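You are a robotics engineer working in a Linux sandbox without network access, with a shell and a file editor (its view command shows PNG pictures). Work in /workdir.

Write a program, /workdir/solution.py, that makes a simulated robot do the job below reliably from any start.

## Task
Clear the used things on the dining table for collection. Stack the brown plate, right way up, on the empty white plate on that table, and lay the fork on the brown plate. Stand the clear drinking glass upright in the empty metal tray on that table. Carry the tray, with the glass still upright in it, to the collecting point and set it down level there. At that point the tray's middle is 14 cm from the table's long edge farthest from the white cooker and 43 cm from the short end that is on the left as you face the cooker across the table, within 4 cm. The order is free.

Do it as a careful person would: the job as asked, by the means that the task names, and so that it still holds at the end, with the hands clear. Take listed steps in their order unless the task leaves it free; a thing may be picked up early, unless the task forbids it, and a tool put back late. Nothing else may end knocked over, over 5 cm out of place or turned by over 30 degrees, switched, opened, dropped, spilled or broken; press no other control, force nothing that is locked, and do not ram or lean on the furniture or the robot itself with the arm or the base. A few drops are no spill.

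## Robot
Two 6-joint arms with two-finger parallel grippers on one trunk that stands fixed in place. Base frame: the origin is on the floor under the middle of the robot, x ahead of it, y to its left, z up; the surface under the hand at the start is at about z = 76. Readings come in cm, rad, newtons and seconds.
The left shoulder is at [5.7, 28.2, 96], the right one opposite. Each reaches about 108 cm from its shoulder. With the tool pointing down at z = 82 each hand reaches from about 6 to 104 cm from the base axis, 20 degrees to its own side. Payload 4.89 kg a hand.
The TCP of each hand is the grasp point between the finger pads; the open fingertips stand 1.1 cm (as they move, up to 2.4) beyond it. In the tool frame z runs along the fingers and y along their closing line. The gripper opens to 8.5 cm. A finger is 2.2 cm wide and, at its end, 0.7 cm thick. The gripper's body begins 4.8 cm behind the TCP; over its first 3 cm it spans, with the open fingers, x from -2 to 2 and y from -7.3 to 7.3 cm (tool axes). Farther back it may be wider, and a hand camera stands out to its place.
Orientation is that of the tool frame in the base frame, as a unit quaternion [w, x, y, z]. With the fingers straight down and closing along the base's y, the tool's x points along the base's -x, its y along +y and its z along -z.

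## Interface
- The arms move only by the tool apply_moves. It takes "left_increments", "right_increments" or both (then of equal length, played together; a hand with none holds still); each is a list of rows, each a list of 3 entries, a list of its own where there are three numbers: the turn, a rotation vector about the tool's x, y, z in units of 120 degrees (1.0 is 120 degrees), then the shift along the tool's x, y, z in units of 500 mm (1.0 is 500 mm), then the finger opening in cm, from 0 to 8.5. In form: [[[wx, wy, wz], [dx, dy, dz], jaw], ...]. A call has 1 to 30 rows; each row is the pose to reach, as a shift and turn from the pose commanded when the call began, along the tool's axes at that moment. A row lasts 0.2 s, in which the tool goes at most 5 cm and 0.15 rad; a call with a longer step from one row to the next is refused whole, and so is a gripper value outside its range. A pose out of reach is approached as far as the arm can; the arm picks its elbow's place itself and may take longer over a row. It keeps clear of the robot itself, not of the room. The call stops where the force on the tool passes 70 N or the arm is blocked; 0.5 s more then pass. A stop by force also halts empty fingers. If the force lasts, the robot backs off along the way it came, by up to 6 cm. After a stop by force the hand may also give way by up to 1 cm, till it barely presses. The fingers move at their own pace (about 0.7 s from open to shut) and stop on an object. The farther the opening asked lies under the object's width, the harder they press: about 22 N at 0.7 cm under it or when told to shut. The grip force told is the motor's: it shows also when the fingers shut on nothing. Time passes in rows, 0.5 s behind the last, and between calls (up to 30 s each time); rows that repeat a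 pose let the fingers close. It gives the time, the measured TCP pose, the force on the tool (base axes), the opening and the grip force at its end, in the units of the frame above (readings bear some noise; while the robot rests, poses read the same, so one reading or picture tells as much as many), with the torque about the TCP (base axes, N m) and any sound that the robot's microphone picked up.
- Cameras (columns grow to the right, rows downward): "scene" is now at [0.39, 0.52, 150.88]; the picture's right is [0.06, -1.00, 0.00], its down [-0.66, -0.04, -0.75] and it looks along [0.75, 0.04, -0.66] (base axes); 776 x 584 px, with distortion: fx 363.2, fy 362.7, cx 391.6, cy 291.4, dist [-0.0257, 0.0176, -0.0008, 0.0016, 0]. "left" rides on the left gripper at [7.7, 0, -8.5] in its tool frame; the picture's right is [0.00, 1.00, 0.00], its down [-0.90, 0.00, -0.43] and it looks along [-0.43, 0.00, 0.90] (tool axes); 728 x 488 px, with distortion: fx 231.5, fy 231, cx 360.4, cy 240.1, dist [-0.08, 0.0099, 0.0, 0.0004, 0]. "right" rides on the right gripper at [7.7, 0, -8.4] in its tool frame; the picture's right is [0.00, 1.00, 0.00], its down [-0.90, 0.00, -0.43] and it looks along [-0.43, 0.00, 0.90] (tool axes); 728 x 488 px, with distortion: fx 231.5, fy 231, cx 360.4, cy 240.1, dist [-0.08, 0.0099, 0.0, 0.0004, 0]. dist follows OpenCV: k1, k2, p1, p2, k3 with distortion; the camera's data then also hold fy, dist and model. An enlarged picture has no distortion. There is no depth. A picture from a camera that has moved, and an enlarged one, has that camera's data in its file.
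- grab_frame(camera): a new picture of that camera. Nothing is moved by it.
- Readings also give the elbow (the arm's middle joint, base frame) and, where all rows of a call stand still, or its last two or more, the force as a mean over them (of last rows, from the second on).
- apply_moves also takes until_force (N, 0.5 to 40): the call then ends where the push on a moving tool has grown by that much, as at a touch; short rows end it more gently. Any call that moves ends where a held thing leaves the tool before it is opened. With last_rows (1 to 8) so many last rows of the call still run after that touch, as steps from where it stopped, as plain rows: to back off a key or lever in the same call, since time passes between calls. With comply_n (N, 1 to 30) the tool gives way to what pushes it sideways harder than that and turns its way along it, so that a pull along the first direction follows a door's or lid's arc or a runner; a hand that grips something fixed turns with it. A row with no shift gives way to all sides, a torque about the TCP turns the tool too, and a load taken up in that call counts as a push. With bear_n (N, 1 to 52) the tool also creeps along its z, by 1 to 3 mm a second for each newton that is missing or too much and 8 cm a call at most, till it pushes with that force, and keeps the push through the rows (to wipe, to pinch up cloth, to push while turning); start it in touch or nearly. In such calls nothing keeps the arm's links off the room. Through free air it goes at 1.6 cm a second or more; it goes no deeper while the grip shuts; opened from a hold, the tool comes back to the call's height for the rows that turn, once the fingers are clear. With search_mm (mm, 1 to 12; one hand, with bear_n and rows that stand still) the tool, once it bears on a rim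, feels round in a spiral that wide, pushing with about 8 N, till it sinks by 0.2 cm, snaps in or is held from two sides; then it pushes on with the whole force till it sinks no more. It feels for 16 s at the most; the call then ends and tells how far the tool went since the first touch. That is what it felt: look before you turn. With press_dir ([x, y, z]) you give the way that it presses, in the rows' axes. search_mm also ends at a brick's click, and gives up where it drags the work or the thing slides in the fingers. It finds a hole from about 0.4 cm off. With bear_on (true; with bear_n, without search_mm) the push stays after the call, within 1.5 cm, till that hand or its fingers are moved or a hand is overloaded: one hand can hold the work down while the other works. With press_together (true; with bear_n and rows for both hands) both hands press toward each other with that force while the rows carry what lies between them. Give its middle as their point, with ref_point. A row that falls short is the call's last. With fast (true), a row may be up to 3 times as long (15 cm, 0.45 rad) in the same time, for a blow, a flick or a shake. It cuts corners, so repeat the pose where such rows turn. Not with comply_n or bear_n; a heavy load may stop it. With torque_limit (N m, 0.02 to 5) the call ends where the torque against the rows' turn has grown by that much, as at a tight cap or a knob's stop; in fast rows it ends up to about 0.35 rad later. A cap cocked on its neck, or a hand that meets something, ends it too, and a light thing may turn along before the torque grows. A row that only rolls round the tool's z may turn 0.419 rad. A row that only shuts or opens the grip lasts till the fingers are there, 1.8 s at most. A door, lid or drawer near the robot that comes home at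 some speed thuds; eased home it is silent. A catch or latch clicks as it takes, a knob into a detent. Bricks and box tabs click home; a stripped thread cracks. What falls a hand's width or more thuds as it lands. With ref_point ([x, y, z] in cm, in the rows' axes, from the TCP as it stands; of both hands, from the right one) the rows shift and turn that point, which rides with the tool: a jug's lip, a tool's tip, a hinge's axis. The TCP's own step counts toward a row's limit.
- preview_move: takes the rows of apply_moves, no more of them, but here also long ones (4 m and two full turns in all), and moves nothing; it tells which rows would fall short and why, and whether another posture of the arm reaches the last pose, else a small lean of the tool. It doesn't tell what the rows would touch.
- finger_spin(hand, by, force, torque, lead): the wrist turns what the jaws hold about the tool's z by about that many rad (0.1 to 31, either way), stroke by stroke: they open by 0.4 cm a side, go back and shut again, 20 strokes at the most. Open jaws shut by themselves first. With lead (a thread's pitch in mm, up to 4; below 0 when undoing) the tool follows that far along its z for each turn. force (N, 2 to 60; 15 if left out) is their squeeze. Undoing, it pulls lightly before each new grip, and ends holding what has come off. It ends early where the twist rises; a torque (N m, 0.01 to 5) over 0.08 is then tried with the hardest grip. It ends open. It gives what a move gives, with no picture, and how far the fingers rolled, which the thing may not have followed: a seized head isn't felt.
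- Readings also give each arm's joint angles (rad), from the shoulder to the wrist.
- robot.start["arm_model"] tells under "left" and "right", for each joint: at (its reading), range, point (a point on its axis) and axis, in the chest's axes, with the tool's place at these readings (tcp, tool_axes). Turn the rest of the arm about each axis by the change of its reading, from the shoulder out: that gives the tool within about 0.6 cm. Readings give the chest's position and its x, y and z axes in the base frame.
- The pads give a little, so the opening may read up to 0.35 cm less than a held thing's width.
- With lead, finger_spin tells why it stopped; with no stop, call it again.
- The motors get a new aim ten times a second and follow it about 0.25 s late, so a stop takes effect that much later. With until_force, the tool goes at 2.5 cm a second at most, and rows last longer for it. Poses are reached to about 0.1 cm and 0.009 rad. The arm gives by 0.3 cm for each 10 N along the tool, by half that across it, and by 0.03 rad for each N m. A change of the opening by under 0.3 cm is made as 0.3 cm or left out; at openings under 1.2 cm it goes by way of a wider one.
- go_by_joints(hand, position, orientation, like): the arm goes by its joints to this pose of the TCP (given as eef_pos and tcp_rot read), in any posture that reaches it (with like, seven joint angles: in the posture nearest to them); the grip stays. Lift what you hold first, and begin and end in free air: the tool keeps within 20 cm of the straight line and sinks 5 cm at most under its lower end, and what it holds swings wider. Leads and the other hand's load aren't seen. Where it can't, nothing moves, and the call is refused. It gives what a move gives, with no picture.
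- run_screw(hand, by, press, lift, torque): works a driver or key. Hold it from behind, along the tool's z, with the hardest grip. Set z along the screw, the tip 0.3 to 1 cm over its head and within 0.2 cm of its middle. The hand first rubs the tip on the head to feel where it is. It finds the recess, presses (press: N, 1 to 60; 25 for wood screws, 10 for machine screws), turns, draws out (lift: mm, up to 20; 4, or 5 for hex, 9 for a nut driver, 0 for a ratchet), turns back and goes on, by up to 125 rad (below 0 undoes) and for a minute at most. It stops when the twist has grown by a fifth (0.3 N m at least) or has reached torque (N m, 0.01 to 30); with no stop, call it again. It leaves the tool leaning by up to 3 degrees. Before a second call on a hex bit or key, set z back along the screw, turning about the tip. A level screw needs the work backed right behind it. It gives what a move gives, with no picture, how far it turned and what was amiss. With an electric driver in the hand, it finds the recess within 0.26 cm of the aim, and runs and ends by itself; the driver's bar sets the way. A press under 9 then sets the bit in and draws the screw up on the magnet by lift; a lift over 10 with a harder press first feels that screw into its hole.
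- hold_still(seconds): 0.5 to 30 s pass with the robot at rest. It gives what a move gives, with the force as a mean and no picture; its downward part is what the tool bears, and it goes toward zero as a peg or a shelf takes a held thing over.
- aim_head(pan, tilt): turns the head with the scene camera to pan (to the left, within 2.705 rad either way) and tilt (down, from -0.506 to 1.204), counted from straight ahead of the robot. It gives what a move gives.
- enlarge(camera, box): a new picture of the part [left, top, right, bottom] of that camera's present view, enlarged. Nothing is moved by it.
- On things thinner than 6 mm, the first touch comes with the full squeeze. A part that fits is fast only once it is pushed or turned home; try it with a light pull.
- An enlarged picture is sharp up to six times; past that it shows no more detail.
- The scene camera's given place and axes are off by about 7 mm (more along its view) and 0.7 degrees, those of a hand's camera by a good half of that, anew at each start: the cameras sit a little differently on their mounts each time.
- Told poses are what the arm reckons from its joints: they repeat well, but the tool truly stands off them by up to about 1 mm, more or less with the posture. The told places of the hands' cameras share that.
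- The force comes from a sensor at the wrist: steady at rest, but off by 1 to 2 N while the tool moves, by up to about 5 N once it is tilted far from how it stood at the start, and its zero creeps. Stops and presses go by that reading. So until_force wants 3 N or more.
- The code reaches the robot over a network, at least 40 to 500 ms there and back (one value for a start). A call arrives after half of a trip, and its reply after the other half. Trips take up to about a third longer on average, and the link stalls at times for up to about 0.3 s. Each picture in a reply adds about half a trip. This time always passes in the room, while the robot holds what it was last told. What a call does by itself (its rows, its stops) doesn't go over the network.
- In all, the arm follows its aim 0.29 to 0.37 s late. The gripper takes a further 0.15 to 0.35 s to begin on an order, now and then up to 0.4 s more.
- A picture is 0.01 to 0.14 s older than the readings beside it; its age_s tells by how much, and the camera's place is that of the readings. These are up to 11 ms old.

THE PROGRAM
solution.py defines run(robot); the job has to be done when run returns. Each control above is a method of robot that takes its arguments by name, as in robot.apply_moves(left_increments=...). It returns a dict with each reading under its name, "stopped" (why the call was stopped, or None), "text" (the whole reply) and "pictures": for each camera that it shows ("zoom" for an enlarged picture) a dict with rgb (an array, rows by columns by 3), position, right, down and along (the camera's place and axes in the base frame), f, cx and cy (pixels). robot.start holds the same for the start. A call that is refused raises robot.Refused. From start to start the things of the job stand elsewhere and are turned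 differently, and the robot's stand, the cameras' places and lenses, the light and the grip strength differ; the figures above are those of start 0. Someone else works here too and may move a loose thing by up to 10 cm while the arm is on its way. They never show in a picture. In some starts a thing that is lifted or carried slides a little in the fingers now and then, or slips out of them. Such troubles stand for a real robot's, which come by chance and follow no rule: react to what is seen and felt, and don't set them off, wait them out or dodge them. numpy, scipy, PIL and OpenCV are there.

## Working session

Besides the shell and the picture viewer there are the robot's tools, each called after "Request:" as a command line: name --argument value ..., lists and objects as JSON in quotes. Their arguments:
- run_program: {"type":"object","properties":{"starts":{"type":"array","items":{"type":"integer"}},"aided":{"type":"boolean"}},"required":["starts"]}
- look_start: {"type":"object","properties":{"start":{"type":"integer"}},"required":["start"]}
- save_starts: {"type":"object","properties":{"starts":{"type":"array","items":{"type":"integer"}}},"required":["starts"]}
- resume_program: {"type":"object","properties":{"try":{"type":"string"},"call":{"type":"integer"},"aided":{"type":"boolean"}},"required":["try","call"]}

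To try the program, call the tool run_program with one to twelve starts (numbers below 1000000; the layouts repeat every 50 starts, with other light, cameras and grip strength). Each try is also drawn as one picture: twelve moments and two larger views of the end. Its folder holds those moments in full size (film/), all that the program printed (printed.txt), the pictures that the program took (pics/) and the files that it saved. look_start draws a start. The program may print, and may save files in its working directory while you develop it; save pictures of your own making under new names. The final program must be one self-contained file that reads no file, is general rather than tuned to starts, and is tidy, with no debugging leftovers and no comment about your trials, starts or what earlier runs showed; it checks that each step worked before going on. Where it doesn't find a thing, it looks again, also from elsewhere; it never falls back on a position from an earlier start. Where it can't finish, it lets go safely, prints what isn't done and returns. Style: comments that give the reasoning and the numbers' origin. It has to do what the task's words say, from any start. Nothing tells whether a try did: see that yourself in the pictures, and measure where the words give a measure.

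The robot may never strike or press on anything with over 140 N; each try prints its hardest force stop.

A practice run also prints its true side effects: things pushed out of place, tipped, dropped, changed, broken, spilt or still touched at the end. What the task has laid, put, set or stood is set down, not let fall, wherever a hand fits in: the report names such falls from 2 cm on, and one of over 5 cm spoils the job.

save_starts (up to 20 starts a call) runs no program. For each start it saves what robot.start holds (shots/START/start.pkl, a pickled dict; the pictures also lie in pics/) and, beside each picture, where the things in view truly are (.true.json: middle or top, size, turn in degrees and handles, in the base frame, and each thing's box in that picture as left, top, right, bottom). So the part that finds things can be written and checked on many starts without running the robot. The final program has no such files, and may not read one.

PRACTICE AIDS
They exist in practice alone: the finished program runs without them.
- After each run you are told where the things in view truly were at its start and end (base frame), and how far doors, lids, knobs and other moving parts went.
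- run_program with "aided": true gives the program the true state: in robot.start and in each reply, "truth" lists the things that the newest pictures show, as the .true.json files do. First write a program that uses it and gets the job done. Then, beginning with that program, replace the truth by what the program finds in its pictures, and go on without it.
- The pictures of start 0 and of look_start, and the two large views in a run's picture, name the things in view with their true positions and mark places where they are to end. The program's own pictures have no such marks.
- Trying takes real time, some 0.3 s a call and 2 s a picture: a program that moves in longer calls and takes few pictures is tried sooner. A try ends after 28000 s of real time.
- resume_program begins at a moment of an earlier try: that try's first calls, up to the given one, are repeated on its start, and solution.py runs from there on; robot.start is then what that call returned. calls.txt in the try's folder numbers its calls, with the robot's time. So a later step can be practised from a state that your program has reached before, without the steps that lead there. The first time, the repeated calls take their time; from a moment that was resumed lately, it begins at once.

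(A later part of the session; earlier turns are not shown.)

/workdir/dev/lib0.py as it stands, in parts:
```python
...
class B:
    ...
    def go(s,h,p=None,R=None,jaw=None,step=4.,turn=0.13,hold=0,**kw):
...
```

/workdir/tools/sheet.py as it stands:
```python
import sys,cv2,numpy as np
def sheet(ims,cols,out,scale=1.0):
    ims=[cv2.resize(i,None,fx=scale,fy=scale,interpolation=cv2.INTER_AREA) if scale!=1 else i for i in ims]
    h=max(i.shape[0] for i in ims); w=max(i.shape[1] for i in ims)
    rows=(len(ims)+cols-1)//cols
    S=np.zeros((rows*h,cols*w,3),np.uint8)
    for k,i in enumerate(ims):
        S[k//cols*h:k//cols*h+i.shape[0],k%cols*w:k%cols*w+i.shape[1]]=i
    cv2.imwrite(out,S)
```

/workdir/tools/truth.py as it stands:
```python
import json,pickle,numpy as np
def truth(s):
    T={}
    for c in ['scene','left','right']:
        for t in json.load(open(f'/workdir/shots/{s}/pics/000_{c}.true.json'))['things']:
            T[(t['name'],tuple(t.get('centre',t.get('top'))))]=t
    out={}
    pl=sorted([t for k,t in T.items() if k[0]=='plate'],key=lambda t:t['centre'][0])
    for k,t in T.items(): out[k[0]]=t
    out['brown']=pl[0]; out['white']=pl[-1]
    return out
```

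```bash
cd /workdir; head -16 runs/008_start0/printed.txt | cut -c1-200; python3 -c "
import sys; sys.path.insert(0,'tools')
from sheet import *
d='runs/008_start0/'
sheet([cv2.imread(d+n+'.png')[::-1,::-1] for n in ['a1','a2','a3','t0','t1','t2']]+[cv2.imread(d+n+'.png') for n in ['h0','h2','h6','h3','h4','t3']],3,'view/a.png',0.8)
"
```

```text
cam right t 4.6 p [65.93, -2.03, 89.91] z [ 0.383  0.662 -0.644] F [0.3, 0.4, -0.1] M [-0.08, 0.03, -0.03] gap 8.5 g 0.0 stop None
pre left t 7.1 p [54.0, 31.44, 86.95] z [ 0.29  -0.797 -0.531] F [0.9, -2.9, -0.5] M [0.14, 0.15, 0.03] gap 2.15 g 0.1 stop None
pre left t 8.2 p [53.93, 31.46, 80.83] z [ 0.293 -0.799 -0.525] F [1.1, -2.4, -0.7] M [0.08, 0.13, 0.01] gap 2.15 g 0.0 stop None
in left t 10.7 p [55.08, 28.38, 78.83] z [ 0.29  -0.794 -0.534] F [1.6, -3.2, 0.8] M [0.05, 0.09, -0.02] gap 2.11 g 0.0 stop stopped in row 1 (left hand): the force on the tool changed by as much as w
shut left t 13.0 p [55.07, 28.33, 78.83] z [ 0.293 -0.801 -0.522] F [0.2, -3.9, 1.9] M [-0.27, -0.38, -0.21] gap 0.59 g 21.0 stop None
lift left t 15.5 p [55.19, 28.37, 84.71] z [ 0.289 -0.794 -0.535] F [0.8, -2.8, -4.6] M [0.43, 0.22, 0.03] gap 0.35 g 18.1 stop None
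[([59.1, 18.3, 81.9], -95.0, 9, [78.3, 85.5]), ([86.0, 26.0, 77.4], -90.0, 0, [76.0, 78.7])]
over left t 19.4 p [75.9, 29.6, 84.87] z [ 0.799 -0.296 -0.524] F [-0.2, -2.5, -4.8] M [0.22, 0.26, 0.27] gap 0.39 g 18.3 stop None
[([86.2, 26.1, 82.1], -46.0, 8, [78.6, 85.6]), ([86.0, 26.0, 77.4], -90.0, 0, [76.0, 78.7])]
dz3 left t 21.6 p [75.92, 29.68, 81.78] z [ 0.799 -0.289 -0.527] F [-1.0, -2.7, -3.0] M [0.16, -0.12, 0.33] gap 0.35 g 18.3 stop None
([86.2, 26.1, 79.2], -46.0, 7, [76.1, 82.4])
dz2.5 left t 23.3 p [75.88, 29.71, 81.35] z [ 0.804 -0.289 -0.52 ] F [-1.0, -3.7, -2.1] M [0.22, -0.34, 0.11] gap 0.35 g 18.3 stop None
([86.2, 26.2, 79.0], -46.0, 5, [76.3, 81.8])
dz2 left t 25.0 p [75.85, 29.75, 80.76] z [ 0.797 -0.291 -0.529] F [-1.3, -2.9, -0.6] M [0.3, -0.63, 0.31] gap 0.43 g 19.1 stop None
([86.2, 26.1, 78.8], -46.0, 4, [76.5, 81.1])
dz1.5 left t 26.6 p [75.88, 29.58, 80.58] z [ 0.799 -0.288 -0.527] F [-2.3, -2.2, 7.1] M [0.34, -0.66, 0.27] gap 0.43 g 19.2 stop None
```

View /workdir/view/a.png

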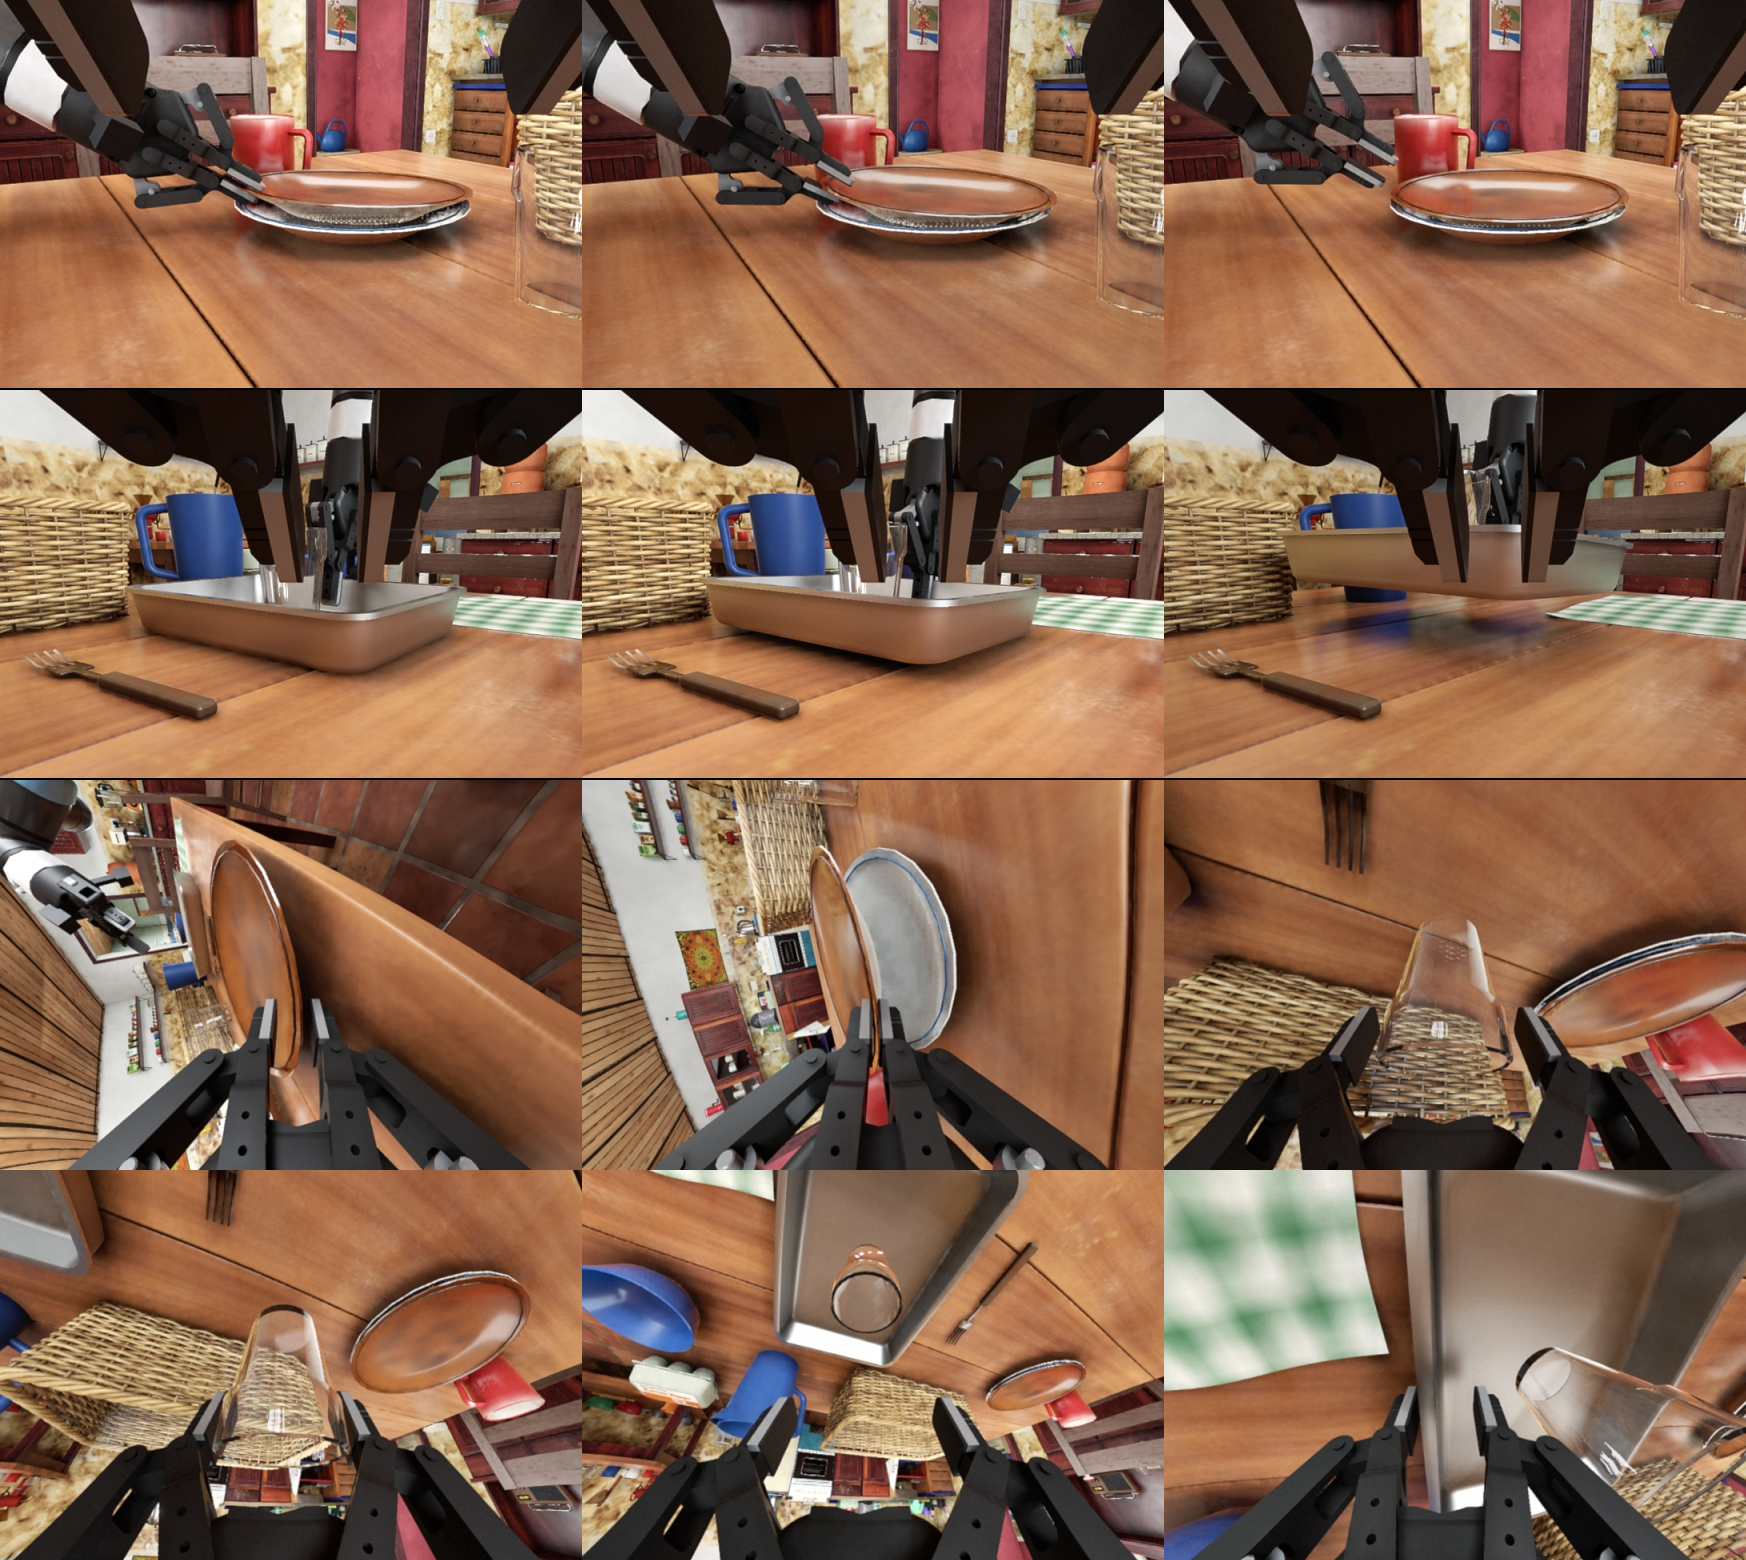

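```bash
cd /workdir; df -h . | tail -1; ls runs/008_start0/pics | head -12; mkdir -p src; cat > src/a_geometry.py <<'E'
"""Clear the dining table: glass into the tray, brown plate onto the white one, fork onto the
brown plate, tray to the collecting point.

The program repeats one cycle: survey the table with the head camera, choose a step that is
still open, measure its thing with a hand camera, move it, and survey again. So every step is
checked, and a thing that was moved or has slipped is simply taken up where it now is.

Lengths are in cm and angles in degrees (joints: rad). A pose is a 4 x 4 matrix in the base frame.
"""
from dataclasses import dataclass
from itertools import product

import cv2
import numpy as np
from scipy.ndimage import map_coordinates, maximum_filter1d, uniform_filter1d
from scipy.optimize import least_squares
from scipy.spatial import cKDTree
from scipy.spatial.transform import Rotation

TABLE_Z = 76.0              # given height of the surface under the hands
FROM_LONG_EDGE = 14.0       # the collecting point, as the task words it
FROM_LEFT_END = 43.0
OPEN = 8.5                  # widest opening of the fingers


# ---------------------------------------------------------------------------- poses

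def shift(x=0.0, y=0.0, z=0.0):
    pose = np.eye(4)
    pose[:3, 3] = x, y, z
    return pose


def turn(axis, degrees):
    i, j = {"x": (1, 2), "y": (2, 0), "z": (0, 1)}[axis]
    c, s = np.cos(np.radians(degrees)), np.sin(np.radians(degrees))
    pose = np.eye(4)
    pose[i, i], pose[i, j], pose[j, i], pose[j, j] = c, -s, s, c
    return pose


def spin(rotvec):
    pose = np.eye(4)
    pose[:3, :3] = cv2.Rodrigues(np.array(rotvec, float))[0]
    return pose


def rotvec(pose):
    return Rotation.from_matrix(pose[:3, :3]).as_rotvec()


def inv(pose):
    return np.linalg.inv(pose)


def place(pose, points):
    """Points given in the frame of pose, in the base frame."""
    return np.asarray(points, float) @ pose[:3, :3].T + pose[:3, 3]


def level(x, y, z, yaw=0.0):
    return shift(x, y, z) @ turn("z", yaw)


def yaw_of(pose):
    return np.degrees(np.arctan2(pose[1, 0], pose[0, 0]))


def tilt_of(pose):
    return np.degrees(np.arccos(np.clip(pose[2, 2], -1, 1)))


def apart(a, b):
    """Distance between two poses as seen from above."""
    return np.linalg.norm(a[:2, 3] - b[:2, 3])


def blend(a, b, share):
    pose = a @ spin(share * rotvec(inv(a) @ b))
    pose[:3, 3] = a[:3, 3] + share * (b[:3, 3] - a[:3, 3])
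    return pose


DOWN = turn("y", 180)       # fingers straight down, hand camera on the side of -x


def leaning(degrees):
    """Fingers down and leaning towards +x by that much; they close along y."""
    return turn("y", -degrees) @ DOWN


# ---------------------------------------------------------------------------- the things
# Each has its origin under its middle; the tray's length and the fork's tines lie along +x.

PLATE_R, PLATE_H = 11.0, 2.6        # rim of either plate
NESTED = 0.9                        # a plate in a plate stands that much higher
GLASS_R, GLASS_H = 3.3, 9.5
TRAY_L, TRAY_W, TRAY_H = 28.0, 19.0, 4.5
TRAY_FLOOR = 0.4
FORK_L = 18.2
FORK_ON_PLATE = 1.7                 # its ends bridge the dish this high over the plate's foot


def circle(radius, z, count=None):
    angle = np.linspace(0, 2 * np.pi, count or int(2 * np.pi * radius) + 1, endpoint=False)
    return np.stack([radius * np.cos(angle), radius * np.sin(angle), np.full_like(angle, z)], 1)


def rounded_box(length, width, corner, z, count=96):
    """Evenly spaced points round a rectangle with rounded corners."""
    arc = circle(corner, z, 64) @ turn("z", 180 / 64)[:3, :3].T
    arc[:, :2] += np.sign(arc[:, :2]) * [length / 2 - corner, width / 2 - corner]
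    loop = np.vstack([arc, arc[:1]])
    along = np.r_[0, np.cumsum(np.linalg.norm(np.diff(loop, axis=0), axis=1))]
    at = np.linspace(0, along[-1], count, endpoint=False)
    return np.stack([np.interp(at, along, loop[:, k]) for k in range(3)], 1)


def grid(xs, ys, z=0.0):
    return np.array([(x, y, z) for x in xs for y in ys], float)


_DISH = np.vstack([circle(r, np.interp(r, [6.0, PLATE_R], [0.2, PLATE_H]))
                   for r in np.linspace(1, PLATE_R, 9)])
# Points about 1 cm apart on each thing's surface, for keeping clear of it.
SURFACE = {
    "brown": _DISH,
    "white": _DISH,
    "glass": np.vstack([circle(np.interp(z, [0, 7], [2.4, GLASS_R]), z)
                        for z in np.linspace(0, GLASS_H, 9)]),
    "tray": np.vstack([rounded_box(TRAY_L - 0.3 * d, TRAY_W - 0.3 * d, 1.5, TRAY_H - d)
                       for d in np.linspace(0, TRAY_H, 5)]
                      + [grid(np.arange(-12, 13, 1.5), np.arange(-7.5, 8, 1.5), TRAY_FLOOR)]),
    "fork": np.vstack([grid(np.linspace(-FORK_L / 2, FORK_L / 2, 19), [-0.7, 0.7], z)
                       for z in (0.0, 0.8)]),
}
E
cat > src/b_arm.py <<'E'


# ---------------------------------------------------------------------------- the arms

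def fingertip(jaw):
    """How far the fingertips stand beyond the TCP: they ride on links 5.75 cm long, which
    gives the stated 1.1 cm when open and 2.4 cm when shut."""
    return np.sqrt(5.75 ** 2 - (jaw / 2 - 0.55) ** 2) - 3.3


def gripper_balls(jaw):
    """The gripper and its camera as balls (x, y, z, radius) in the tool frame."""
    tip, half = fingertip(jaw), jaw / 2
    knuckle = (5.55 + 0.65 * (jaw / OPEN) ** 0.5, -6.4 - 2.4 * jaw / OPEN)
    outline = np.array([(half + 0.35, tip - 0.35, 0.35), (half + 0.6, tip - 3.0, 0.6),
                        (half + 2.55, tip - 5.1, 0.6), (*knuckle, 0.6)])
    side = np.vstack([np.linspace(a, b, 4) for a, b in zip(outline, outline[1:])])
    balls = [(x, sign * y, z, r) for y, z, r in side for sign in (-1, 1) for x in (-0.75, 0.75)]
    balls += [(0, y, -6.8, 2.0) for y in (-2.5, 0, 2.5)]
    balls += [(0, 0, z, 4.2) for z in (-10.5, -14, -17.5, -21, -24.2, -26.5)]
    balls += [(8.2, 0, -9.7, 2.9)]
    return np.array(balls)


class Arm:
    """One arm: its kinematics (a UR type, solved in closed form with the elbow up) and moves."""

    def __init__(self, link, side):
        self.link, self.side = link, side
        self.sign = 1 if side == "left" else -1
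        self.jaw = OPEN
        model = link.state["arm_model"][side]
        point, axis = np.array(model["point"]), np.array(model["axis"])
        self.limits = np.array(model["range"])[[0, 1, 3, 4, 5, 6]]
        self.base = point[0] + link.state["chest position"]

        def across(vector, direction):
            return np.linalg.norm(np.cross(vector, direction))

        self.upper = across(point[3] - point[1], axis[1])
        self.fore = across(point[4] - point[3], axis[1])
        self.sideways = (point[5] - point[0]) @ axis[1]
        self.wrist = across(point[6] - point[5], axis[6])
        self.tool = across(np.array(model["tcp"]) - point[5], axis[5])

    def reading(self, name):
        return self.link.state[f"{self.side}_{name}"]

    @property
    def pose(self):
        w, x, y, z = self.reading("tcp_rot")
        return shift(*self.reading("eef_pos")) @ spin(Rotation.from_quat([x, y, z, w]).as_rotvec())

    @property
    def joints(self):
        return np.array(self.reading("joint angles"))[[0, 1, 3, 4, 5, 6]]

    @property
    def gap(self):
        return self.reading("finger_gap")

    def frames(self, q):
        """Poses of the shoulder, elbow, first wrist joint and TCP at the joint angles q."""
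        q = np.degrees(q)
        shoulder = shift(*self.base) @ turn("z", -self.sign * q[0]) @ turn("y", q[1])
        elbow = shoulder @ shift(z=self.upper) @ turn("y", q[2])
        wrist = elbow @ shift(0, self.sideways, self.fore) @ turn("y", -q[3])
        tool = (wrist @ shift(x=self.wrist) @ turn("x", self.sign * (q[4] - 90))
                @ shift(z=-self.tool) @ turn("z", self.sign * q[5]) @ DOWN)
        return shoulder, elbow, wrist, tool

    def solve(self, pose):
        """Joint angles for a TCP pose, or None. The arm stays 1 cm short of full stretch, 0.12 rad
        off the joints' ends and 25 degrees off the wrist's singular posture."""
        x, z = pose[:3, 0], pose[:3, 2]
        centre = pose[:3, 3] - self.tool * z - self.base
        distance = np.hypot(centre[0], centre[1])
        if distance < 2 * abs(self.sideways):
            return None
        pan = np.arctan2(centre[1], centre[0]) - np.arcsin(self.sideways / distance)
        ahead = np.array([np.cos(pan), np.sin(pan), 0])
        left = np.array([-ahead[1], ahead[0], 0])
        if abs(z @ left) > 0.9:
            return None
        axis = np.cross(z, left)
        axis /= np.linalg.norm(axis)
        wrist = centre - self.wrist * axis
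        out, up = wrist @ ahead, wrist[2]
        a, b = self.upper, self.fore
        if not 20 < np.hypot(out, up) < a + b - 1.0:
            return None
        elbow = np.arccos((out ** 2 + up ** 2 - a * a - b * b) / (2 * a * b))
        lift = np.arctan2(out, up) - np.arctan2(b * np.sin(elbow), a + b * np.cos(elbow))
        pitch = np.arctan2(-axis[2], axis @ ahead)
        roll = np.arctan2(np.cross(axis, x) @ z, -axis @ x)
        q = np.array([-self.sign * pan, lift, elbow, lift + elbow - pitch,
                      np.pi / 2 + self.sign * np.arcsin(z @ left), self.sign * roll])
        inside = (q > self.limits[:, 0] + 0.12) & (q < self.limits[:, 1] - 0.12)
        return q if inside.all() else None

    def balls(self, q, jaw):
        """The whole arm as balls (x, y, z, radius) in the base frame."""
        shoulder, elbow, wrist, tool = self.frames(q)
        balls = gripper_balls(jaw)
        balls[:, :3] = place(tool, balls[:, :3])
        s = self.sideways
        for frame, start, end, radius in ((wrist, (-2, 0, 0), (self.wrist, 0, 0), 4.3),
                                          (wrist, (0, 0, 0), (0, -1.1 * s, 0), 4.3),
                                          (elbow, (0, 0, 0), (0, 0, self.fore), 5.0),
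                                          (elbow, (0, 0, 0), (0, 1.1 * s, 0), 6.5),
                                          (shoulder, (0, s, 0), (0, s, self.upper), 6.5)):
            count = int(np.linalg.norm(np.subtract(end, start)) / 3.5) + 2
            centres = place(frame, np.linspace(start, end, count))
            balls = np.vstack([balls, np.c_[centres, np.full(count, radius)]])
        return balls

    def rows(self, poses):
        """Poses as rows of apply_moves: turns in units of 120 degrees, shifts of 50 cm."""
        here = inv(self.pose)
        return [[(rotvec(here @ pose) / np.radians(120)).tolist(),
                 ((here @ pose)[:3, 3] / 50).tolist(), float(self.jaw)] for pose in poses]

    def follow(self, corners, step=4.0, swing=7.0, **guard):
        """Go through the poses at up to step cm and swing degrees a row, with a gentle start
        and stop. False if the robot ended the move early."""
        corners = [self.pose] + list(corners)
        lengths = [max(np.linalg.norm(b[:3, 3] - a[:3, 3]) / step,
                       np.degrees(np.linalg.norm(rotvec(inv(a) @ b))) / swing, 1e-3)
                   for a, b in zip(corners, corners[1:])]
        along = np.r_[0, np.cumsum(lengths)]
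        count = int(np.ceil(along[-1]))
        if count > 28:                                  # a call has 30 rows at most
            middle = np.interp(min(27, count / 2), along, range(len(corners)))
            k = int(middle)
            stop = blend(corners[k], corners[k + 1], middle - k)
            return (self.follow(corners[1:k + 1] + [stop], step, swing, **guard)
                    and self.follow(corners[k + 1:], step, swing, **guard))
        pace = np.ones(1) if count == 1 else np.r_[0.3, 0.7, np.ones(count - 2), 0.7, 0.3]
        at = np.interp(np.cumsum(pace) / pace.sum() * along[-1], along, range(len(corners)))
        index = np.minimum(at.astype(int), len(corners) - 2)
        poses = [blend(corners[k], corners[k + 1], a - k) for k, a in zip(index, at)]
        reply = self.link.call("apply_moves", **{self.side + "_increments": self.rows(poses)}, **guard)
        return not reply["stopped"]

    def touch(self, pose, force):
        """Creep towards pose; True if something pushed back with that force on the way."""
        return not self.follow([pose], step=0.35, swing=2.0, until_force=force)

    def set_jaw(self, jaw, pose=None):
        """Open or shut the fingers, and wait the second that they take to start and arrive."""
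        self.jaw = jaw
        rows = self.rows([self.pose if pose is None else pose] * 5)
        self.link.call("apply_moves", **{self.side + "_increments": rows})

    def allowed(self, poses):
        """Whether the robot itself finds these poses in reach and clear of its own body."""
        reply = self.link.call("preview_move", **{self.side + "_increments": self.rows(poses)})
        return "short" not in reply["text"]


class Link:
    """The robot's controls, and its newest readings."""

    def __init__(self, robot):
        self.robot = robot
        self.state = dict(robot.start)

    def call(self, control, **arguments):
        reply = getattr(self.robot, control)(**arguments)
        self.state.update(reply)
        return reply
E
cat > tools/tk.py <<'E'
import pickle,sys
exec(open('/workdir/src/a_geometry.py').read()+open('/workdir/src/b_arm.py').read())
class R: pass
for s in (0,5,9):
    r=R(); r.start=pickle.load(open(f'/workdir/shots/{s}/start.pkl','rb'))
    L=Link(r)
    for side in('left','right'):
        a=Arm(L,side); print(a.upper,a.fore,a.sideways,a.wrist,a.tool,np.round(a.solve(a.pose)-a.joints,3),np.round(a.frames(a.joints)[3]-a.pose,2)[:3,3])
        rng=np.random.default_rng(0); e=0
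        for k in range(200):
            q=a.joints+rng.normal(0,0.4,6); q2=a.solve(a.frames(q)[3])
            if q2 is not None: e=max(e,np.abs(q-q2).max())
        print('max',e)
a=Arm(L,'left'); P=level(53,12,76,-70)@shift(-10.8,0,2.8)@leaning(58)@turn('z',-90); print(a.solve(P))
E
python3 tools/tk.py
```

```text
/dev/vda        252G  1.8G   80G   3% /
000_left.json
000_left.png
000_right.json
000_right.png
000_scene.json
000_scene.png
007_left.json
007_left.png
011_left.json
011_left.png
014_left.json
014_left.png
42.505061138562574 39.19748888297629 -13.403065 9.999007322131582 24.20413184366456 [ 0.001 -0.001 -0.    -0.    -0.     0.001] [ 0.03  0.06 -0.06]
max 2.220446049250313e-15
42.501202619848996 39.20011342153946 13.403499 9.999258923615587 24.204584572815783 [-0.001  0.    -0.    -0.    -0.     0.001] [-0.03  0.02 -0.  ]
max 1.5543122344752192e-15
42.49582732371648 39.1983309858765 -13.398987000000002 9.998428390685813 24.2091011091321 [ 0.001  0.    -0.001 -0.001 -0.002  0.001] [ 0.03  0.07 -0.02]
max 2.4980018054066022e-15
42.50028204453744 39.19253913210993 13.39332 10.004995968647808 24.205982814617983 [-0.001 -0.     0.001 -0.002 -0.     0.001] [0.05 0.06 0.03]
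max 1.9984014443252818e-15
42.497694114815 39.19432493492093 -13.401399 9.995337256073755 24.208579955611114 [-0.001 -0.     0.001 -0.001 -0.    -0.001] [ 0.05 -0.05  0.06]
max 2.6645352591003757e-15
42.500285024223935 39.19546616176383 13.402928000000001 9.992783106344351 24.19736102452986 [-0.001  0.     0.001  0.001 -0.    -0.001] [-0.    0.03  0.03]
max 2.1094237467877974e-15
[-0.36277156  0.6014243   2.54875745  3.12825223  0.55865565 -0.02585963]
```

```bash
cd /workdir; cat > tools/tk.py <<'E'
import pickle,sys,re
exec(open('/workdir/src/a_geometry.py').read()+open('/workdir/src/b_arm.py').read())
class R: pass
r=R(); r.start=pickle.load(open(f'/workdir/shots/0/start.pkl','rb')); a=Arm(Link(r),'left')
out=[]
for l in open('runs/007_start0/printed.txt'):
    m=re.match(r'\[(\d+), (\d+)\] -1 (-?\d+) \[(.*?)\] (.*)',l)
    if not m: continue
    q=np.array(m[4].split(),float); w=a.frames(q)[2][:3,3]; w2=(a.frames(q)[2]@shift(y=13.4))[:3,3]
    out.append((round(min(w[0],w2[0]),1),np.round(w),np.round(w2),round(q[2],2),'ok' if 'every' in m[5] else 'NO'))
for o in sorted(out,key=lambda o:o[0])[:22]: print(*o)
E
python3 tools/tk.py
```

```text
15.0 [21. 35. 87.] [15. 47. 87.] 2.81 NO
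15.9 [19. 31. 84.] [16. 44. 84.] 2.76 NO
16.8 [17. 19. 84.] [24. 31. 84.] 2.54 NO
16.9 [17. 14. 84.] [26. 24. 84.] 2.41 NO
17.0 [17. 26. 83.] [20. 39. 83.] 2.67 NO
17.4 [17. 20. 83.] [24. 32. 83.] 2.54 NO
17.6 [18. 14. 86.] [27. 24. 86.] 2.41 ok
17.8 [18.  8. 87.] [28. 16. 87.] 2.26 ok
19.1 [19. 26. 83.] [21. 39. 83.] 2.65 NO
19.4 [27. 39. 91.] [19. 51. 91.] 2.74 ok
20.0 [22. 31. 85.] [20. 44. 85.] 2.7 NO
20.5 [21.  8. 89.] [30. 17. 89.] 2.25 ok
21.2 [21.  2. 90.] [32. 10. 90.] 2.09 ok
22.1 [26. 35. 88.] [22. 48. 88.] 2.68 ok
22.5 [23. 18. 84.] [29. 30. 84.] 2.43 ok
22.9 [23. 24. 83.] [26. 38. 83.] 2.55 ok
23.3 [25. 31. 84.] [23. 44. 84.] 2.62 ok
23.4 [28. 36. 85.] [23. 48. 85.] 2.62 ok
23.5 [23. 12. 85.] [32. 23. 85.] 2.29 ok
26.4 [32. 39. 89.] [26. 52. 89.] 2.56 ok
26.4 [26.  6. 88.] [35. 16. 88.] 2.13 ok
27.1 [34. 44. 95.] [27. 55. 95.] 2.53 ok
```

```bash
cd /workdir; python3 - <<'E'
s=open('src/b_arm.py').read()
s=s.replace('''        out, up = wrist @ ahead, wrist[2]
        a, b = self.upper, self.fore
        if not 20 < np.hypot(out, up) < a + b - 1.0:
''','''        out, up = wrist @ ahead, wrist[2]
        a, b = self.upper, self.fore
        if np.hypot(out, up) > a + b - 1.0 or (wrist[0] < 19 and up < 0):
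''')
s=s.replace('''        off the joints' ends and 25 degrees off the wrist's singular posture."""''','''        off the joints' ends and 25 degrees off the wrist's singular posture, and a low wrist
        stays 19 cm ahead of the shoulder, clear of the robot's platform."""''')
s=s[:s.index('    def allowed(')].rstrip()+'\n\n\n'+s[s.index('class Link'):]
open('src/b_arm.py','w').write(s)
E
cat > src/d_plan.py <<'E'


# ---------------------------------------------------------------------------- planning

@dataclass(frozen=True)
class Handling:
    jaw: float          # opening on the way in and out: the thing's width and about 1 cm a side
    held: tuple         # openings between which the fingers have the thing
    standoff: float     # the last look is taken from this far back along the fingers
    lift: float         # carrying height: clear of the table, yet low enough for a slip to be harmless


HANDLING = {
    "glass": Handling(OPEN, (5.9, 7.1), 5.5, 2.0),
    "brown": Handling(2.2, (0.2, 1.1), 4.0, 2.0),
    "fork": Handling(3.0, (0.9, 1.8), 4.0, 2.5),
    "tray": Handling(3.2, (0.18, 1.1), 5.0, 3.0),
}
HOVER = 7.0             # the first look is taken from this much higher still
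RIM_SLOPE = 24.0        # of a plate's rim; a pinched plate lines up with the pads
RIM_GRIP = 32.0         # the flattest slant at which the gripper's knuckles clear the table


def rim_grip(heading, slant):
    """One finger over and one under a plate's rim, their tips 2.3 cm in from its edge."""
    return (turn("z", heading) @ shift(-PLATE_R + 0.1, 0, PLATE_H - 0.1) @ leaning(90 - slant)
            @ turn("z", -90) @ shift(y=-0.3))


def grips(name):
    """The ways to take a thing: (cost, TCP in the thing's frame at the grasp, and once held)."""
    if name == "glass":
        # By the straight band under its rim. Leaning the hand lengthens the arm's reach.
        for heading, lean in product(range(0, 360, 15), (15, 30, 45)):
            grip = turn("z", heading) @ shift(z=GLASS_H - 1.9) @ leaning(lean)
            yield lean / 30, grip, grip
    elif name == "brown":
        for heading in range(0, 360, 10):
            yield 0.0, rim_grip(heading, RIM_GRIP), rim_grip(heading, RIM_SLOPE)
    elif name == "fork":
        # By the handle near the balance point, the lowest fingertip corner 2 mm over the table.
        jaw = HANDLING[name].jaw
        for along, flip, lean, roll in product((-2, -4.5), (0, 180), (0, 12, -12, 24), (0, 8, -8)):
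            rise = 0.2 + np.sin(np.radians([abs(lean), abs(roll)])) @ [1.1, jaw / 2 + 0.7]
            grip = (shift(along, 0, rise) @ turn("z", flip) @ turn("x", roll) @ leaning(lean)
                    @ shift(z=-fingertip(jaw)))
            yield abs(lean) / 20 + abs(roll) / 5 + abs(along + 2) / 2, grip, grip
    else:
        # Astride the middle of a wall, which flares by 8 degrees. A long wall has less leverage.
        for heading, flip, lean in product((90, 270, 0, 180), (90, -90), (0, 15, -15)):
            half = (TRAY_W if heading % 180 else TRAY_L) / 2
            grip = (turn("z", heading) @ shift(0.3 - half, 0, TRAY_H - 0.8) @ leaning(8)
                    @ turn("z", flip) @ turn("y", lean))
            yield abs(lean) / 10 + (0 if heading % 180 else 4), grip, grip


def goals(name, world):
    """The poses in which a thing is where the task wants it, as (cost, pose)."""
    if name == "tray":
        # Lengthwise along the edge it is wholly on the table and clear of the plates.
        for yaw in (90, -90):
            yield 0.0, world["point"] @ turn("z", yaw)
        return
    below, rise = {"glass": ("tray", TRAY_FLOOR), "brown": ("white", NESTED),
                   "fork": ("brown", FORK_ON_PLATE)}[name]
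    for yaw in range(0, 360, 15):
        yield 0.0, shift(*place(world[below], (0, 0, rise))) @ turn("z", yaw)


def stopovers(name, world):
    """Free places on the table within both arms' reach, for a thing that can't go at once."""
    taken = Obstacles(world, without=[name])
    for x, y, yaw in product((14, 22, 30), range(-84, -50, 8), range(0, 360, 30)):
        pose = world["corner"] @ level(x, y, 0, yaw)
        if apart(pose, world[name]) > 5 and taken.distance(place(pose, SURFACE[name])) > 4.5:
            yield x / 10, pose


def in_tray(world):
    glass = (inv(world["tray"]) @ world["glass"])[:3, 3]
    return abs(glass[0]) < TRAY_L / 2 - 2.5 and abs(glass[1]) < TRAY_W / 2 - 2.5


def load_of(name, world):
    """The thing and what rides on it."""
    riders = name == "tray" and "glass" in world and in_tray(world)
    return [name, "glass"] if riders else [name]


class Obstacles:
    """All that stands on the table, but for the things named."""

    def __init__(self, world, without=()):
        points = [place(world[name], SURFACE[name]) for name in SURFACE
                  if name in world and name not in without]
        self.tree = cKDTree(np.vstack(points + [world["others"]]))

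    def distance(self, points):
        return min(self.tree.query(points, distance_upper_bound=8)[0].min(), 8)

    def room(self, arm, q, jaw):
        """Least distance of the arm from them; 0 if it would dip into the table."""
        balls = arm.balls(q, jaw)
        if (balls[:, 2] - balls[:, 3] - 0.25 * np.maximum(balls[:, 3] - 1, 0)).min() < TABLE_Z - 0.1:
            return 0.0
        return min((self.tree.query(balls[:, :3], distance_upper_bound=12)[0] - balls[:, 3]).min(), 5)


@dataclass
class Plan:
    name: str
    arm: Arm
    grip: np.ndarray        # TCP in the thing's frame as the fingers shut, and as they open
    hold: np.ndarray        # TCP in the thing's frame while it is carried
    goal: np.ndarray        # the thing's pose at the end
    final: bool             # False for a stopover


def backed_off(name, tcp):
    """The poses of the last and of the first look, for a grasp at tcp."""
    near = tcp @ shift(z=-HANDLING[name].standoff)
    return near, shift(z=HOVER) @ near


def strain(arm, name, tcp, obstacles):
    """Cost of working at tcp: for little room, a stretched arm or a twisted wrist."""
    postures = [arm.solve(pose) for pose in (tcp, *backed_off(name, tcp))]
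    if any(q is None for q in postures) or np.ptp(postures, axis=0).max() > 1.5:
        return np.inf
    room = min(obstacles.room(arm, q, HANDLING[name].jaw) for q in postures[:2])
    if room < 0.3:
        return np.inf
    q = postures[0]
    return (2 / room + 4 * max(0.7 - q[2], 0) + 4 * max(q[2] - 2.4, 0) + 2 * max(q[3] - 3.7, 0)
            + 0.1 * q[5] ** 2 + 0.3 * (q[4] - np.pi / 2) ** 2)


def route(plan, start, world):
    """The lowest way from start to over the goal on which the load clears everything by 1.2 cm.
    Gives (cost, TCP poses), or None."""
    name, goal = plan.name, plan.goal
    load = load_of(name, world)
    body = np.vstack([place(inv(world[name]) @ world[k], SURFACE[k]) for k in load])[::2]
    obstacles = Obstacles(world, without=load)
    share = np.linspace(0, 1, int(max(apart(start, goal) / 2, 12)))
    across = np.cross([0, 0, 1], goal[:3, 3] - start[:3, 3]) / max(apart(start, goal), 10)
    found = []
    # Straight or in a bow to either side, turning all the way or only in the middle of it.
    for bow, (begin, end) in product((0, 6, -6, 12, -12), ((0, 1), (0.25, 0.75), (0, 0.5))):
        if found and min(f[0] for f in found) <= HANDLING[name].lift + abs(bow) / 12:
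            break
        poses, heights = [], []
        for s in share:
            pose = blend(start, goal, np.clip((s - begin) / (end - begin), 0, 1))
            pose[:3, 3] = blend(start, goal, s)[:3, 3] + across * bow * np.sin(np.pi * s)
            points = place(pose, body)
            rise = TABLE_Z + HANDLING[name].lift - points[:, 2].min()
            while obstacles.distance(points + [0, 0, rise]) < 1.2 and rise < 25:
                rise += 0.4
            poses.append(pose)
            heights.append(rise)
        # Climb ahead of an obstacle and come down after it, not at it.
        heights = uniform_filter1d(maximum_filter1d(heights, 5), 3)
        path = [shift(z=h) @ pose @ plan.hold for pose, h in zip(poses, heights)]
        postures = [plan.arm.solve(tcp) for tcp in path]
        if any(q is None for q in postures) or np.abs(np.diff(postures, axis=0)).max() > 0.8:
            continue
        if min(obstacles.room(plan.arm, q, HANDLING[name].held[1]) for q in postures) > 0.5:
            found.append(((heights.max() + heights.mean()) / 2 + abs(bow) / 12, path))
    return min(found, key=lambda f: f[0]) if found else None


def make_plan(name, world, arms, final=True):
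    """The cheapest choice of arm, grip and end pose that has a route, or None."""
    thing = world[name]
    obstacles = Obstacles(world, without=[name])
    below = ["white"] if name == "brown" else ["brown", "white"] if name == "fork" else []
    at_goal = Obstacles(world, without=load_of(name, world) + (below if final else []))
    picks = [(cost + strain(arm, name, thing @ grip, obstacles), arm, grip, hold)
             for arm in arms for cost, grip, hold in grips(name)]
    picks = sorted((p for p in picks if np.isfinite(p[0])), key=lambda p: p[0])
    ends = [(cost, pose) for cost, pose in (goals if final else stopovers)(name, world)
            if name != "tray" or at_goal.distance(place(pose, SURFACE[name])) > 0.5]
    options = []
    for pick_cost, arm, grip, hold in picks:
        if len(options) >= 40 and pick_cost > min(o[0] for o in options):
            break
        for cost, goal in ends:
            cost += pick_cost + 0.4 * np.linalg.norm(rotvec(inv(thing) @ goal))
            cost += strain(arm, name, release_pose(name, goal, grip, final), at_goal)
            if np.isfinite(cost):
                options.append((cost, Plan(name, arm, grip, hold, goal, final)))
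    best, tried = None, 0
    for cost, plan in sorted(options, key=lambda o: o[0])[:40]:
        way = route(plan, thing, world)
        if way and (best is None or cost + way[0] < best[0]):
            best = (cost + way[0], plan)
        tried += best is not None
        if tried >= 4:
            break
    return best and best[1]


def release_pose(name, goal, grip, final):
    """Where the TCP lets go. Over the white plate it stays higher, for the lower finger lies
    between the two rims: it is 0.7 cm thick, slanted, and should not drag the white plate."""
    return shift(z=1.3 if name == "brown" and final else 0) @ goal @ grip
E
cat > tools/tp.py <<'E'
import pickle,sys,time
sys.path.insert(0,'/workdir/tools')
from truth import truth
exec(''.join(open(f'/workdir/src/{n}.py').read() for n in('a_geometry','b_arm','d_plan')))
class R: pass
def others(o):
    P=[]
    for z in np.arange(0,9.3,1): P.append(circle(3.9,76+z)+[85.8,42.5,0]); P.append([[85.8+3.3,42.5-5.7,76+z]])
    for z in np.arange(0,13.1,1): P.append(rounded_box(22,35,2,76+z)+[108,0,0])
    for z in np.arange(0,15.1,1): P.append(circle(5.5,76+z)+[106,-32,0])
    for z in np.arange(0,6.1,1): P.append(circle(4+z/2,76+z)+[94,-50,0])
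    return np.vstack(P)+[o[0],o[1],0]
def world_of(s):
    T=truth(s); o=np.array(T['dinner place']['top'][:2])-[65,30]
    w={k:level(*T[n]['centre'][:2],76,T[n]['yaw']) for k,n in dict(brown='brown',white='white',fork='fork',glass='glass',tray='baking tin').items() if n in T}
    w['others']=others(o); w['corner']=level(48+o[0],65+o[1],76); w['point']=w['corner']@shift(14,-43)
    return w
if __name__=='__main__':
  for s in range(int(sys.argv[1]),int(sys.argv[2])):
    r=R(); r.start=pickle.load(open(f'/workdir/shots/{s}/start.pkl','rb')); L=Link(r); arms=[Arm(L,'left'),Arm(L,'right')]
    w=world_of(s); out=f'{s}: '; t0=time.time()
    for name in('glass','brown','fork','tray'):
        p=make_plan(name,w,arms)
        if p is None: out+=f'{name} NONE | '; continue
        z=(w[name]@p.grip)[:3,2]; z2=(p.goal@p.grip)[:3,2]; way=route(p,w[name],w)
        room=Obstacles(w,[name]).room(p.arm,p.arm.solve(w[name]@p.grip),HANDLING[name].jaw)
        out+=f"{name[0]} {p.arm.side[0]} t{np.degrees(np.arccos(-z[2])):.0f} a{np.degrees(np.arctan2(z[1],z[0])):.0f}>{np.degrees(np.arctan2(z2[1],z2[0])):.0f} r{room:.1f} h{max((t@inv(p.hold))[2,3] for t in way[1])-76:.1f} | "
        w[name]=p.goal
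    print(out,f'{time.time()-t0:.0f}s',flush=True)
E
(python3 tools/tp.py 0 25 > /tmp/p1.txt 2>&1 &  python3 tools/tp.py 25 50 > /tmp/p2.txt 2>&1; wait); cat /tmp/p1.txt /tmp/p2.txt
```

```text
0: g r t15 a26>15 r5.0 h6.0 | brown NONE | f r t0 a7>15 r4.4 h4.4 | tray NONE |  10s
1: g r t15 a-3>-0 r5.0 h6.0 | b r t58 a-20>10 r5.0 h7.8 | f l t0 a-10>-15 r5.0 h5.4 | t r t8 a-86>0 r0.9 h3.0 |  5s
2: g r t15 a7>-0 r5.0 h6.0 | b r t58 a-20>20 r5.0 h7.8 | f l t0 a10>15 r5.0 h5.4 | t r t8 a-100>-0 r1.0 h3.0 |  5s
3: g r t15 a-30>-30 r3.3 h6.1 | b l t58 a-60>-45 r5.0 h7.4 | f l t0 a-90>-45 r5.0 h5.3 | t r t8 a-76>0 r0.9 h3.0 |  4s
4: g l t30 a-24>-30 r5.0 h5.6 | b l t58 a-50>-35 r5.0 h7.4 | f l t0 a-21>-30 r5.0 h5.3 | t r t8 a-99>0 r0.9 h3.0 |  4s
5: g r t15 a7>0 r5.0 h6.0 | b l t58 a-60>-45 r5.0 h7.4 | f l t0 a-86>-45 r5.0 h5.2 | t r t8 a-85>0 r0.9 h3.0 |  3s
6: g r t15 a3>0 r5.0 h6.1 | b l t58 a-50>-35 r5.0 h7.4 | f l t0 a-90>-45 r5.0 h5.3 | t r t8 a-66>0 r0.9 h3.0 |  4s
7: g r t15 a-1>-0 r5.0 h6.0 | brown NONE | f r t0 a34>30 r4.8 h4.4 | tray NONE |  9s
8: g r t15 a25>15 r4.4 h6.0 | brown NONE | f r t0 a92>75 r5.0 h4.4 | tray NONE |  9s
9: g r t15 a3>-0 r5.0 h6.1 | brown NONE | f r t0 a6>15 r5.0 h4.3 | tray NONE |  8s
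10: g r t15 a-2>0 r5.0 h6.1 | brown NONE | f l t0 a-20>-15 r4.2 h4.4 | tray NONE |  9s
11: g l t15 a-22>-15 r4.9 h6.0 | brown NONE | f r t0 a28>30 r5.0 h4.4 | tray NONE |  8s
12: g r t15 a25>30 r5.0 h6.0 | b l t58 a-50>-35 r5.0 h7.4 | f l t0 a76>75 r5.0 h5.3 | t l t8 a10>0 r0.9 h3.0 |  3s
13: g r t30 a12>-0 r5.0 h5.7 | b r t58 a-8>10 r5.0 h7.8 | f l t12 a6>-15 r2.4 h5.3 | t r t8 a1>0 r0.9 h3.0 |  3s
14: g r t15 a9>15 r5.0 h5.7 | brown NONE | f l t0 a6>0 r2.7 h4.4 | tray NONE |  8s
15: g l t15 a-29>-30 r5.0 h6.0 | brown NONE | f l t0 a1>0 r3.6 h4.4 | tray NONE |  9s
16: g r t15 a16>15 r5.0 h6.1 | brown NONE | f l t0 a-21>0 r5.0 h4.5 | tray NONE |  8s
17: g r t15 a6>-0 r5.0 h6.0 | brown NONE | f r t0 a90>90 r3.0 h4.5 | tray NONE |  8s
18: g r t15 a5>0 r5.0 h6.0 | brown NONE | f l t14 a-148>-147 r0.4 h4.4 | tray NONE |  8s
19: g r t15 a5>-0 r5.0 h6.1 | brown NONE | f r t0 a69>45 r5.0 h4.4 | tray NONE |  9s
20: g l t30 a-27>-30 r5.0 h6.0 | b r t58 a-20>10 r5.0 h7.4 | f l t12 a-3>-0 r1.1 h5.2 | t r t8 a-78>-0 r0.9 h3.0 |  3s
21: g r t15 a14>15 r5.0 h6.1 | b r t58 a67>40 r5.0 h7.4 | f l t0 a11>-15 r5.0 h5.4 | t r t8 a-86>0 r0.9 h3.0 |  8s
22: g r t15 a12>-0 r5.0 h6.0 | brown NONE | f r t0 a14>15 r5.0 h4.5 | tray NONE |  8s
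23: g r t15 a9>15 r5.0 h6.0 | b l t58 a-50>-35 r5.0 h7.4 | f l t0 a-90>-45 r5.0 h5.3 | t r t8 a7>-0 r0.9 h3.0 |  4s
24: g r t15 a12>15 r5.0 h6.1 | brown NONE | f r t0 a44>30 r5.0 h4.5 | tray NONE |  8s
25: g l t30 a-24>-30 r5.0 h6.0 | b r t58 a-10>20 r5.0 h7.8 | f l t0 a24>0 r5.0 h5.3 | t r t8 a-82>0 r0.9 h3.0 |  4s
26: g l t15 a-32>-30 r5.0 h6.0 | b r t58 a-5>35 r5.0 h7.8 | f l t0 a-48>-45 r5.0 h5.3 | t r t8 a-102>0 r1.0 h3.0 |  5s
27: g r t15 a21>15 r5.0 h6.1 | b r t58 a0>30 r5.0 h7.8 | f l t0 a5>0 r1.7 h5.3 | t r t8 a-107>0 r1.0 h3.0 |  4s
28: g r t15 a5>15 r5.0 h6.1 | b r t58 a-16>5 r5.0 h7.4 | f l t0 a18>-15 r5.0 h5.3 | t r t8 a-83>0 r0.9 h3.0 |  4s
29: g r t15 a19>15 r5.0 h6.1 | b r t58 a0>-0 r5.0 h7.8 | f l t12 a7>-15 r5.0 h5.3 | t r t8 a-78>0 r0.9 h3.0 |  4s
30: g r t15 a26>30 r5.0 h5.6 | brown NONE | f l t0 a-11>0 r3.3 h4.5 | tray NONE |  8s
31: g l t15 a-28>-30 r5.0 h6.0 | b l t58 a-50>-35 r5.0 h7.4 | f l t0 a-23>-30 r1.3 h5.2 | t r t8 a-90>0 r0.9 h3.0 |  3s
32: g r t15 a5>0 r5.0 h6.1 | brown NONE | f l t0 a-2>15 r5.0 h4.5 | tray NONE |  8s
33: g r t15 a28>30 r5.0 h6.0 | b r t58 a-6>15 r5.0 h7.8 | f l t0 a-6>-15 r5.0 h5.3 | t r t8 a16>-0 r1.0 h3.0 |  6s
34: g r t15 a3>-0 r5.0 h6.0 | b r t58 a-8>10 r5.0 h7.8 | f l t0 a-90>-60 r5.0 h5.3 | t r t8 a-96>0 r0.9 h3.0 |  4s
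35: g r t15 a33>30 r4.3 h6.0 | b l t58 a-60>-45 r5.0 h7.4 | f l t0 a9>-15 r5.0 h5.4 | t r t8 a8>-0 r1.0 h3.0 |  4s
36: g r t15 a-2>-0 r5.0 h6.0 | brown NONE | f l t0 a-23>0 r3.3 h4.5 | tray NONE |  9s
37: g r t15 a7>0 r5.0 h6.0 | b l t58 a-60>-45 r5.0 h7.4 | f l t0 a-12>-15 r5.0 h5.3 | t r t8 a-82>-0 r0.9 h3.0 |  3s
38: g r t15 a16>15 r5.0 h6.1 | brown NONE | f r t0 a12>15 r5.0 h4.4 | tray NONE |  8s
39: g r t15 a28>30 r5.0 h6.1 | b r t58 a84>15 r5.0 h7.8 | f l t0 a13>0 r5.0 h5.3 | t r t8 a-5>-0 r0.9 h3.0 |  10s
40: g r t30 a21>15 r5.0 h6.0 | b r t58 a3>15 r5.0 h7.4 | f l t0 a-5>-0 r5.0 h5.3 | t r t8 a18>-0 r0.9 h3.0 |  4s
41: g r t15 a5>0 r5.0 h6.0 | b l t58 a-69>-40 r5.0 h7.4 | f l t0 a9>15 r2.7 h5.3 | t r t8 a-14>-0 r0.9 h3.0 |  3s
42: g l t15 a-30>-30 r5.0 h6.0 | brown NONE | f l t0 a-6>0 r4.1 h4.4 | tray NONE |  8s
43: g r t15 a-6>0 r5.0 h6.0 | b l t58 a-63>-40 r5.0 h7.4 | f l t12 a-13>-30 r5.0 h5.3 | t r t8 a-71>0 r1.0 h3.0 |  3s
44: g r t15 a6>0 r5.0 h6.1 | b l t58 a-55>-45 r5.0 h7.8 | f l t0 a-10>-15 r5.0 h5.4 | t l t8 a0>0 r1.0 h3.0 |  4s
45: g r t15 a19>15 r5.0 h6.1 | b r t58 a1>15 r5.0 h7.4 | f l t0 a-90>-45 r5.0 h5.3 | t r t8 a-113>-0 r1.0 h3.0 |  4s
46: g r t15 a1>0 r5.0 h6.1 | brown NONE | f r t0 a90>90 r3.0 h5.9 | tray NONE |  8s
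47: g r t15 a10>15 r5.0 h6.1 | brown NONE | f l t0 a-44>-30 r5.0 h4.5 | tray NONE |  8s
48: g r t15 a-6>0 r5.0 h6.0 | b l t58 a-60>-45 r5.0 h7.4 | f l t0 a-90>-45 r5.0 h5.3 | t l t8 a-10>0 r0.9 h3.0 |  3s
49: g r t15 a23>15 r4.5 h6.0 | b l t58 a-60>-45 r5.0 h7.4 | f l t0 a54>15 r5.0 h5.3 | t r t8 a-86>0 r0.9 h3.0 |  4s
```

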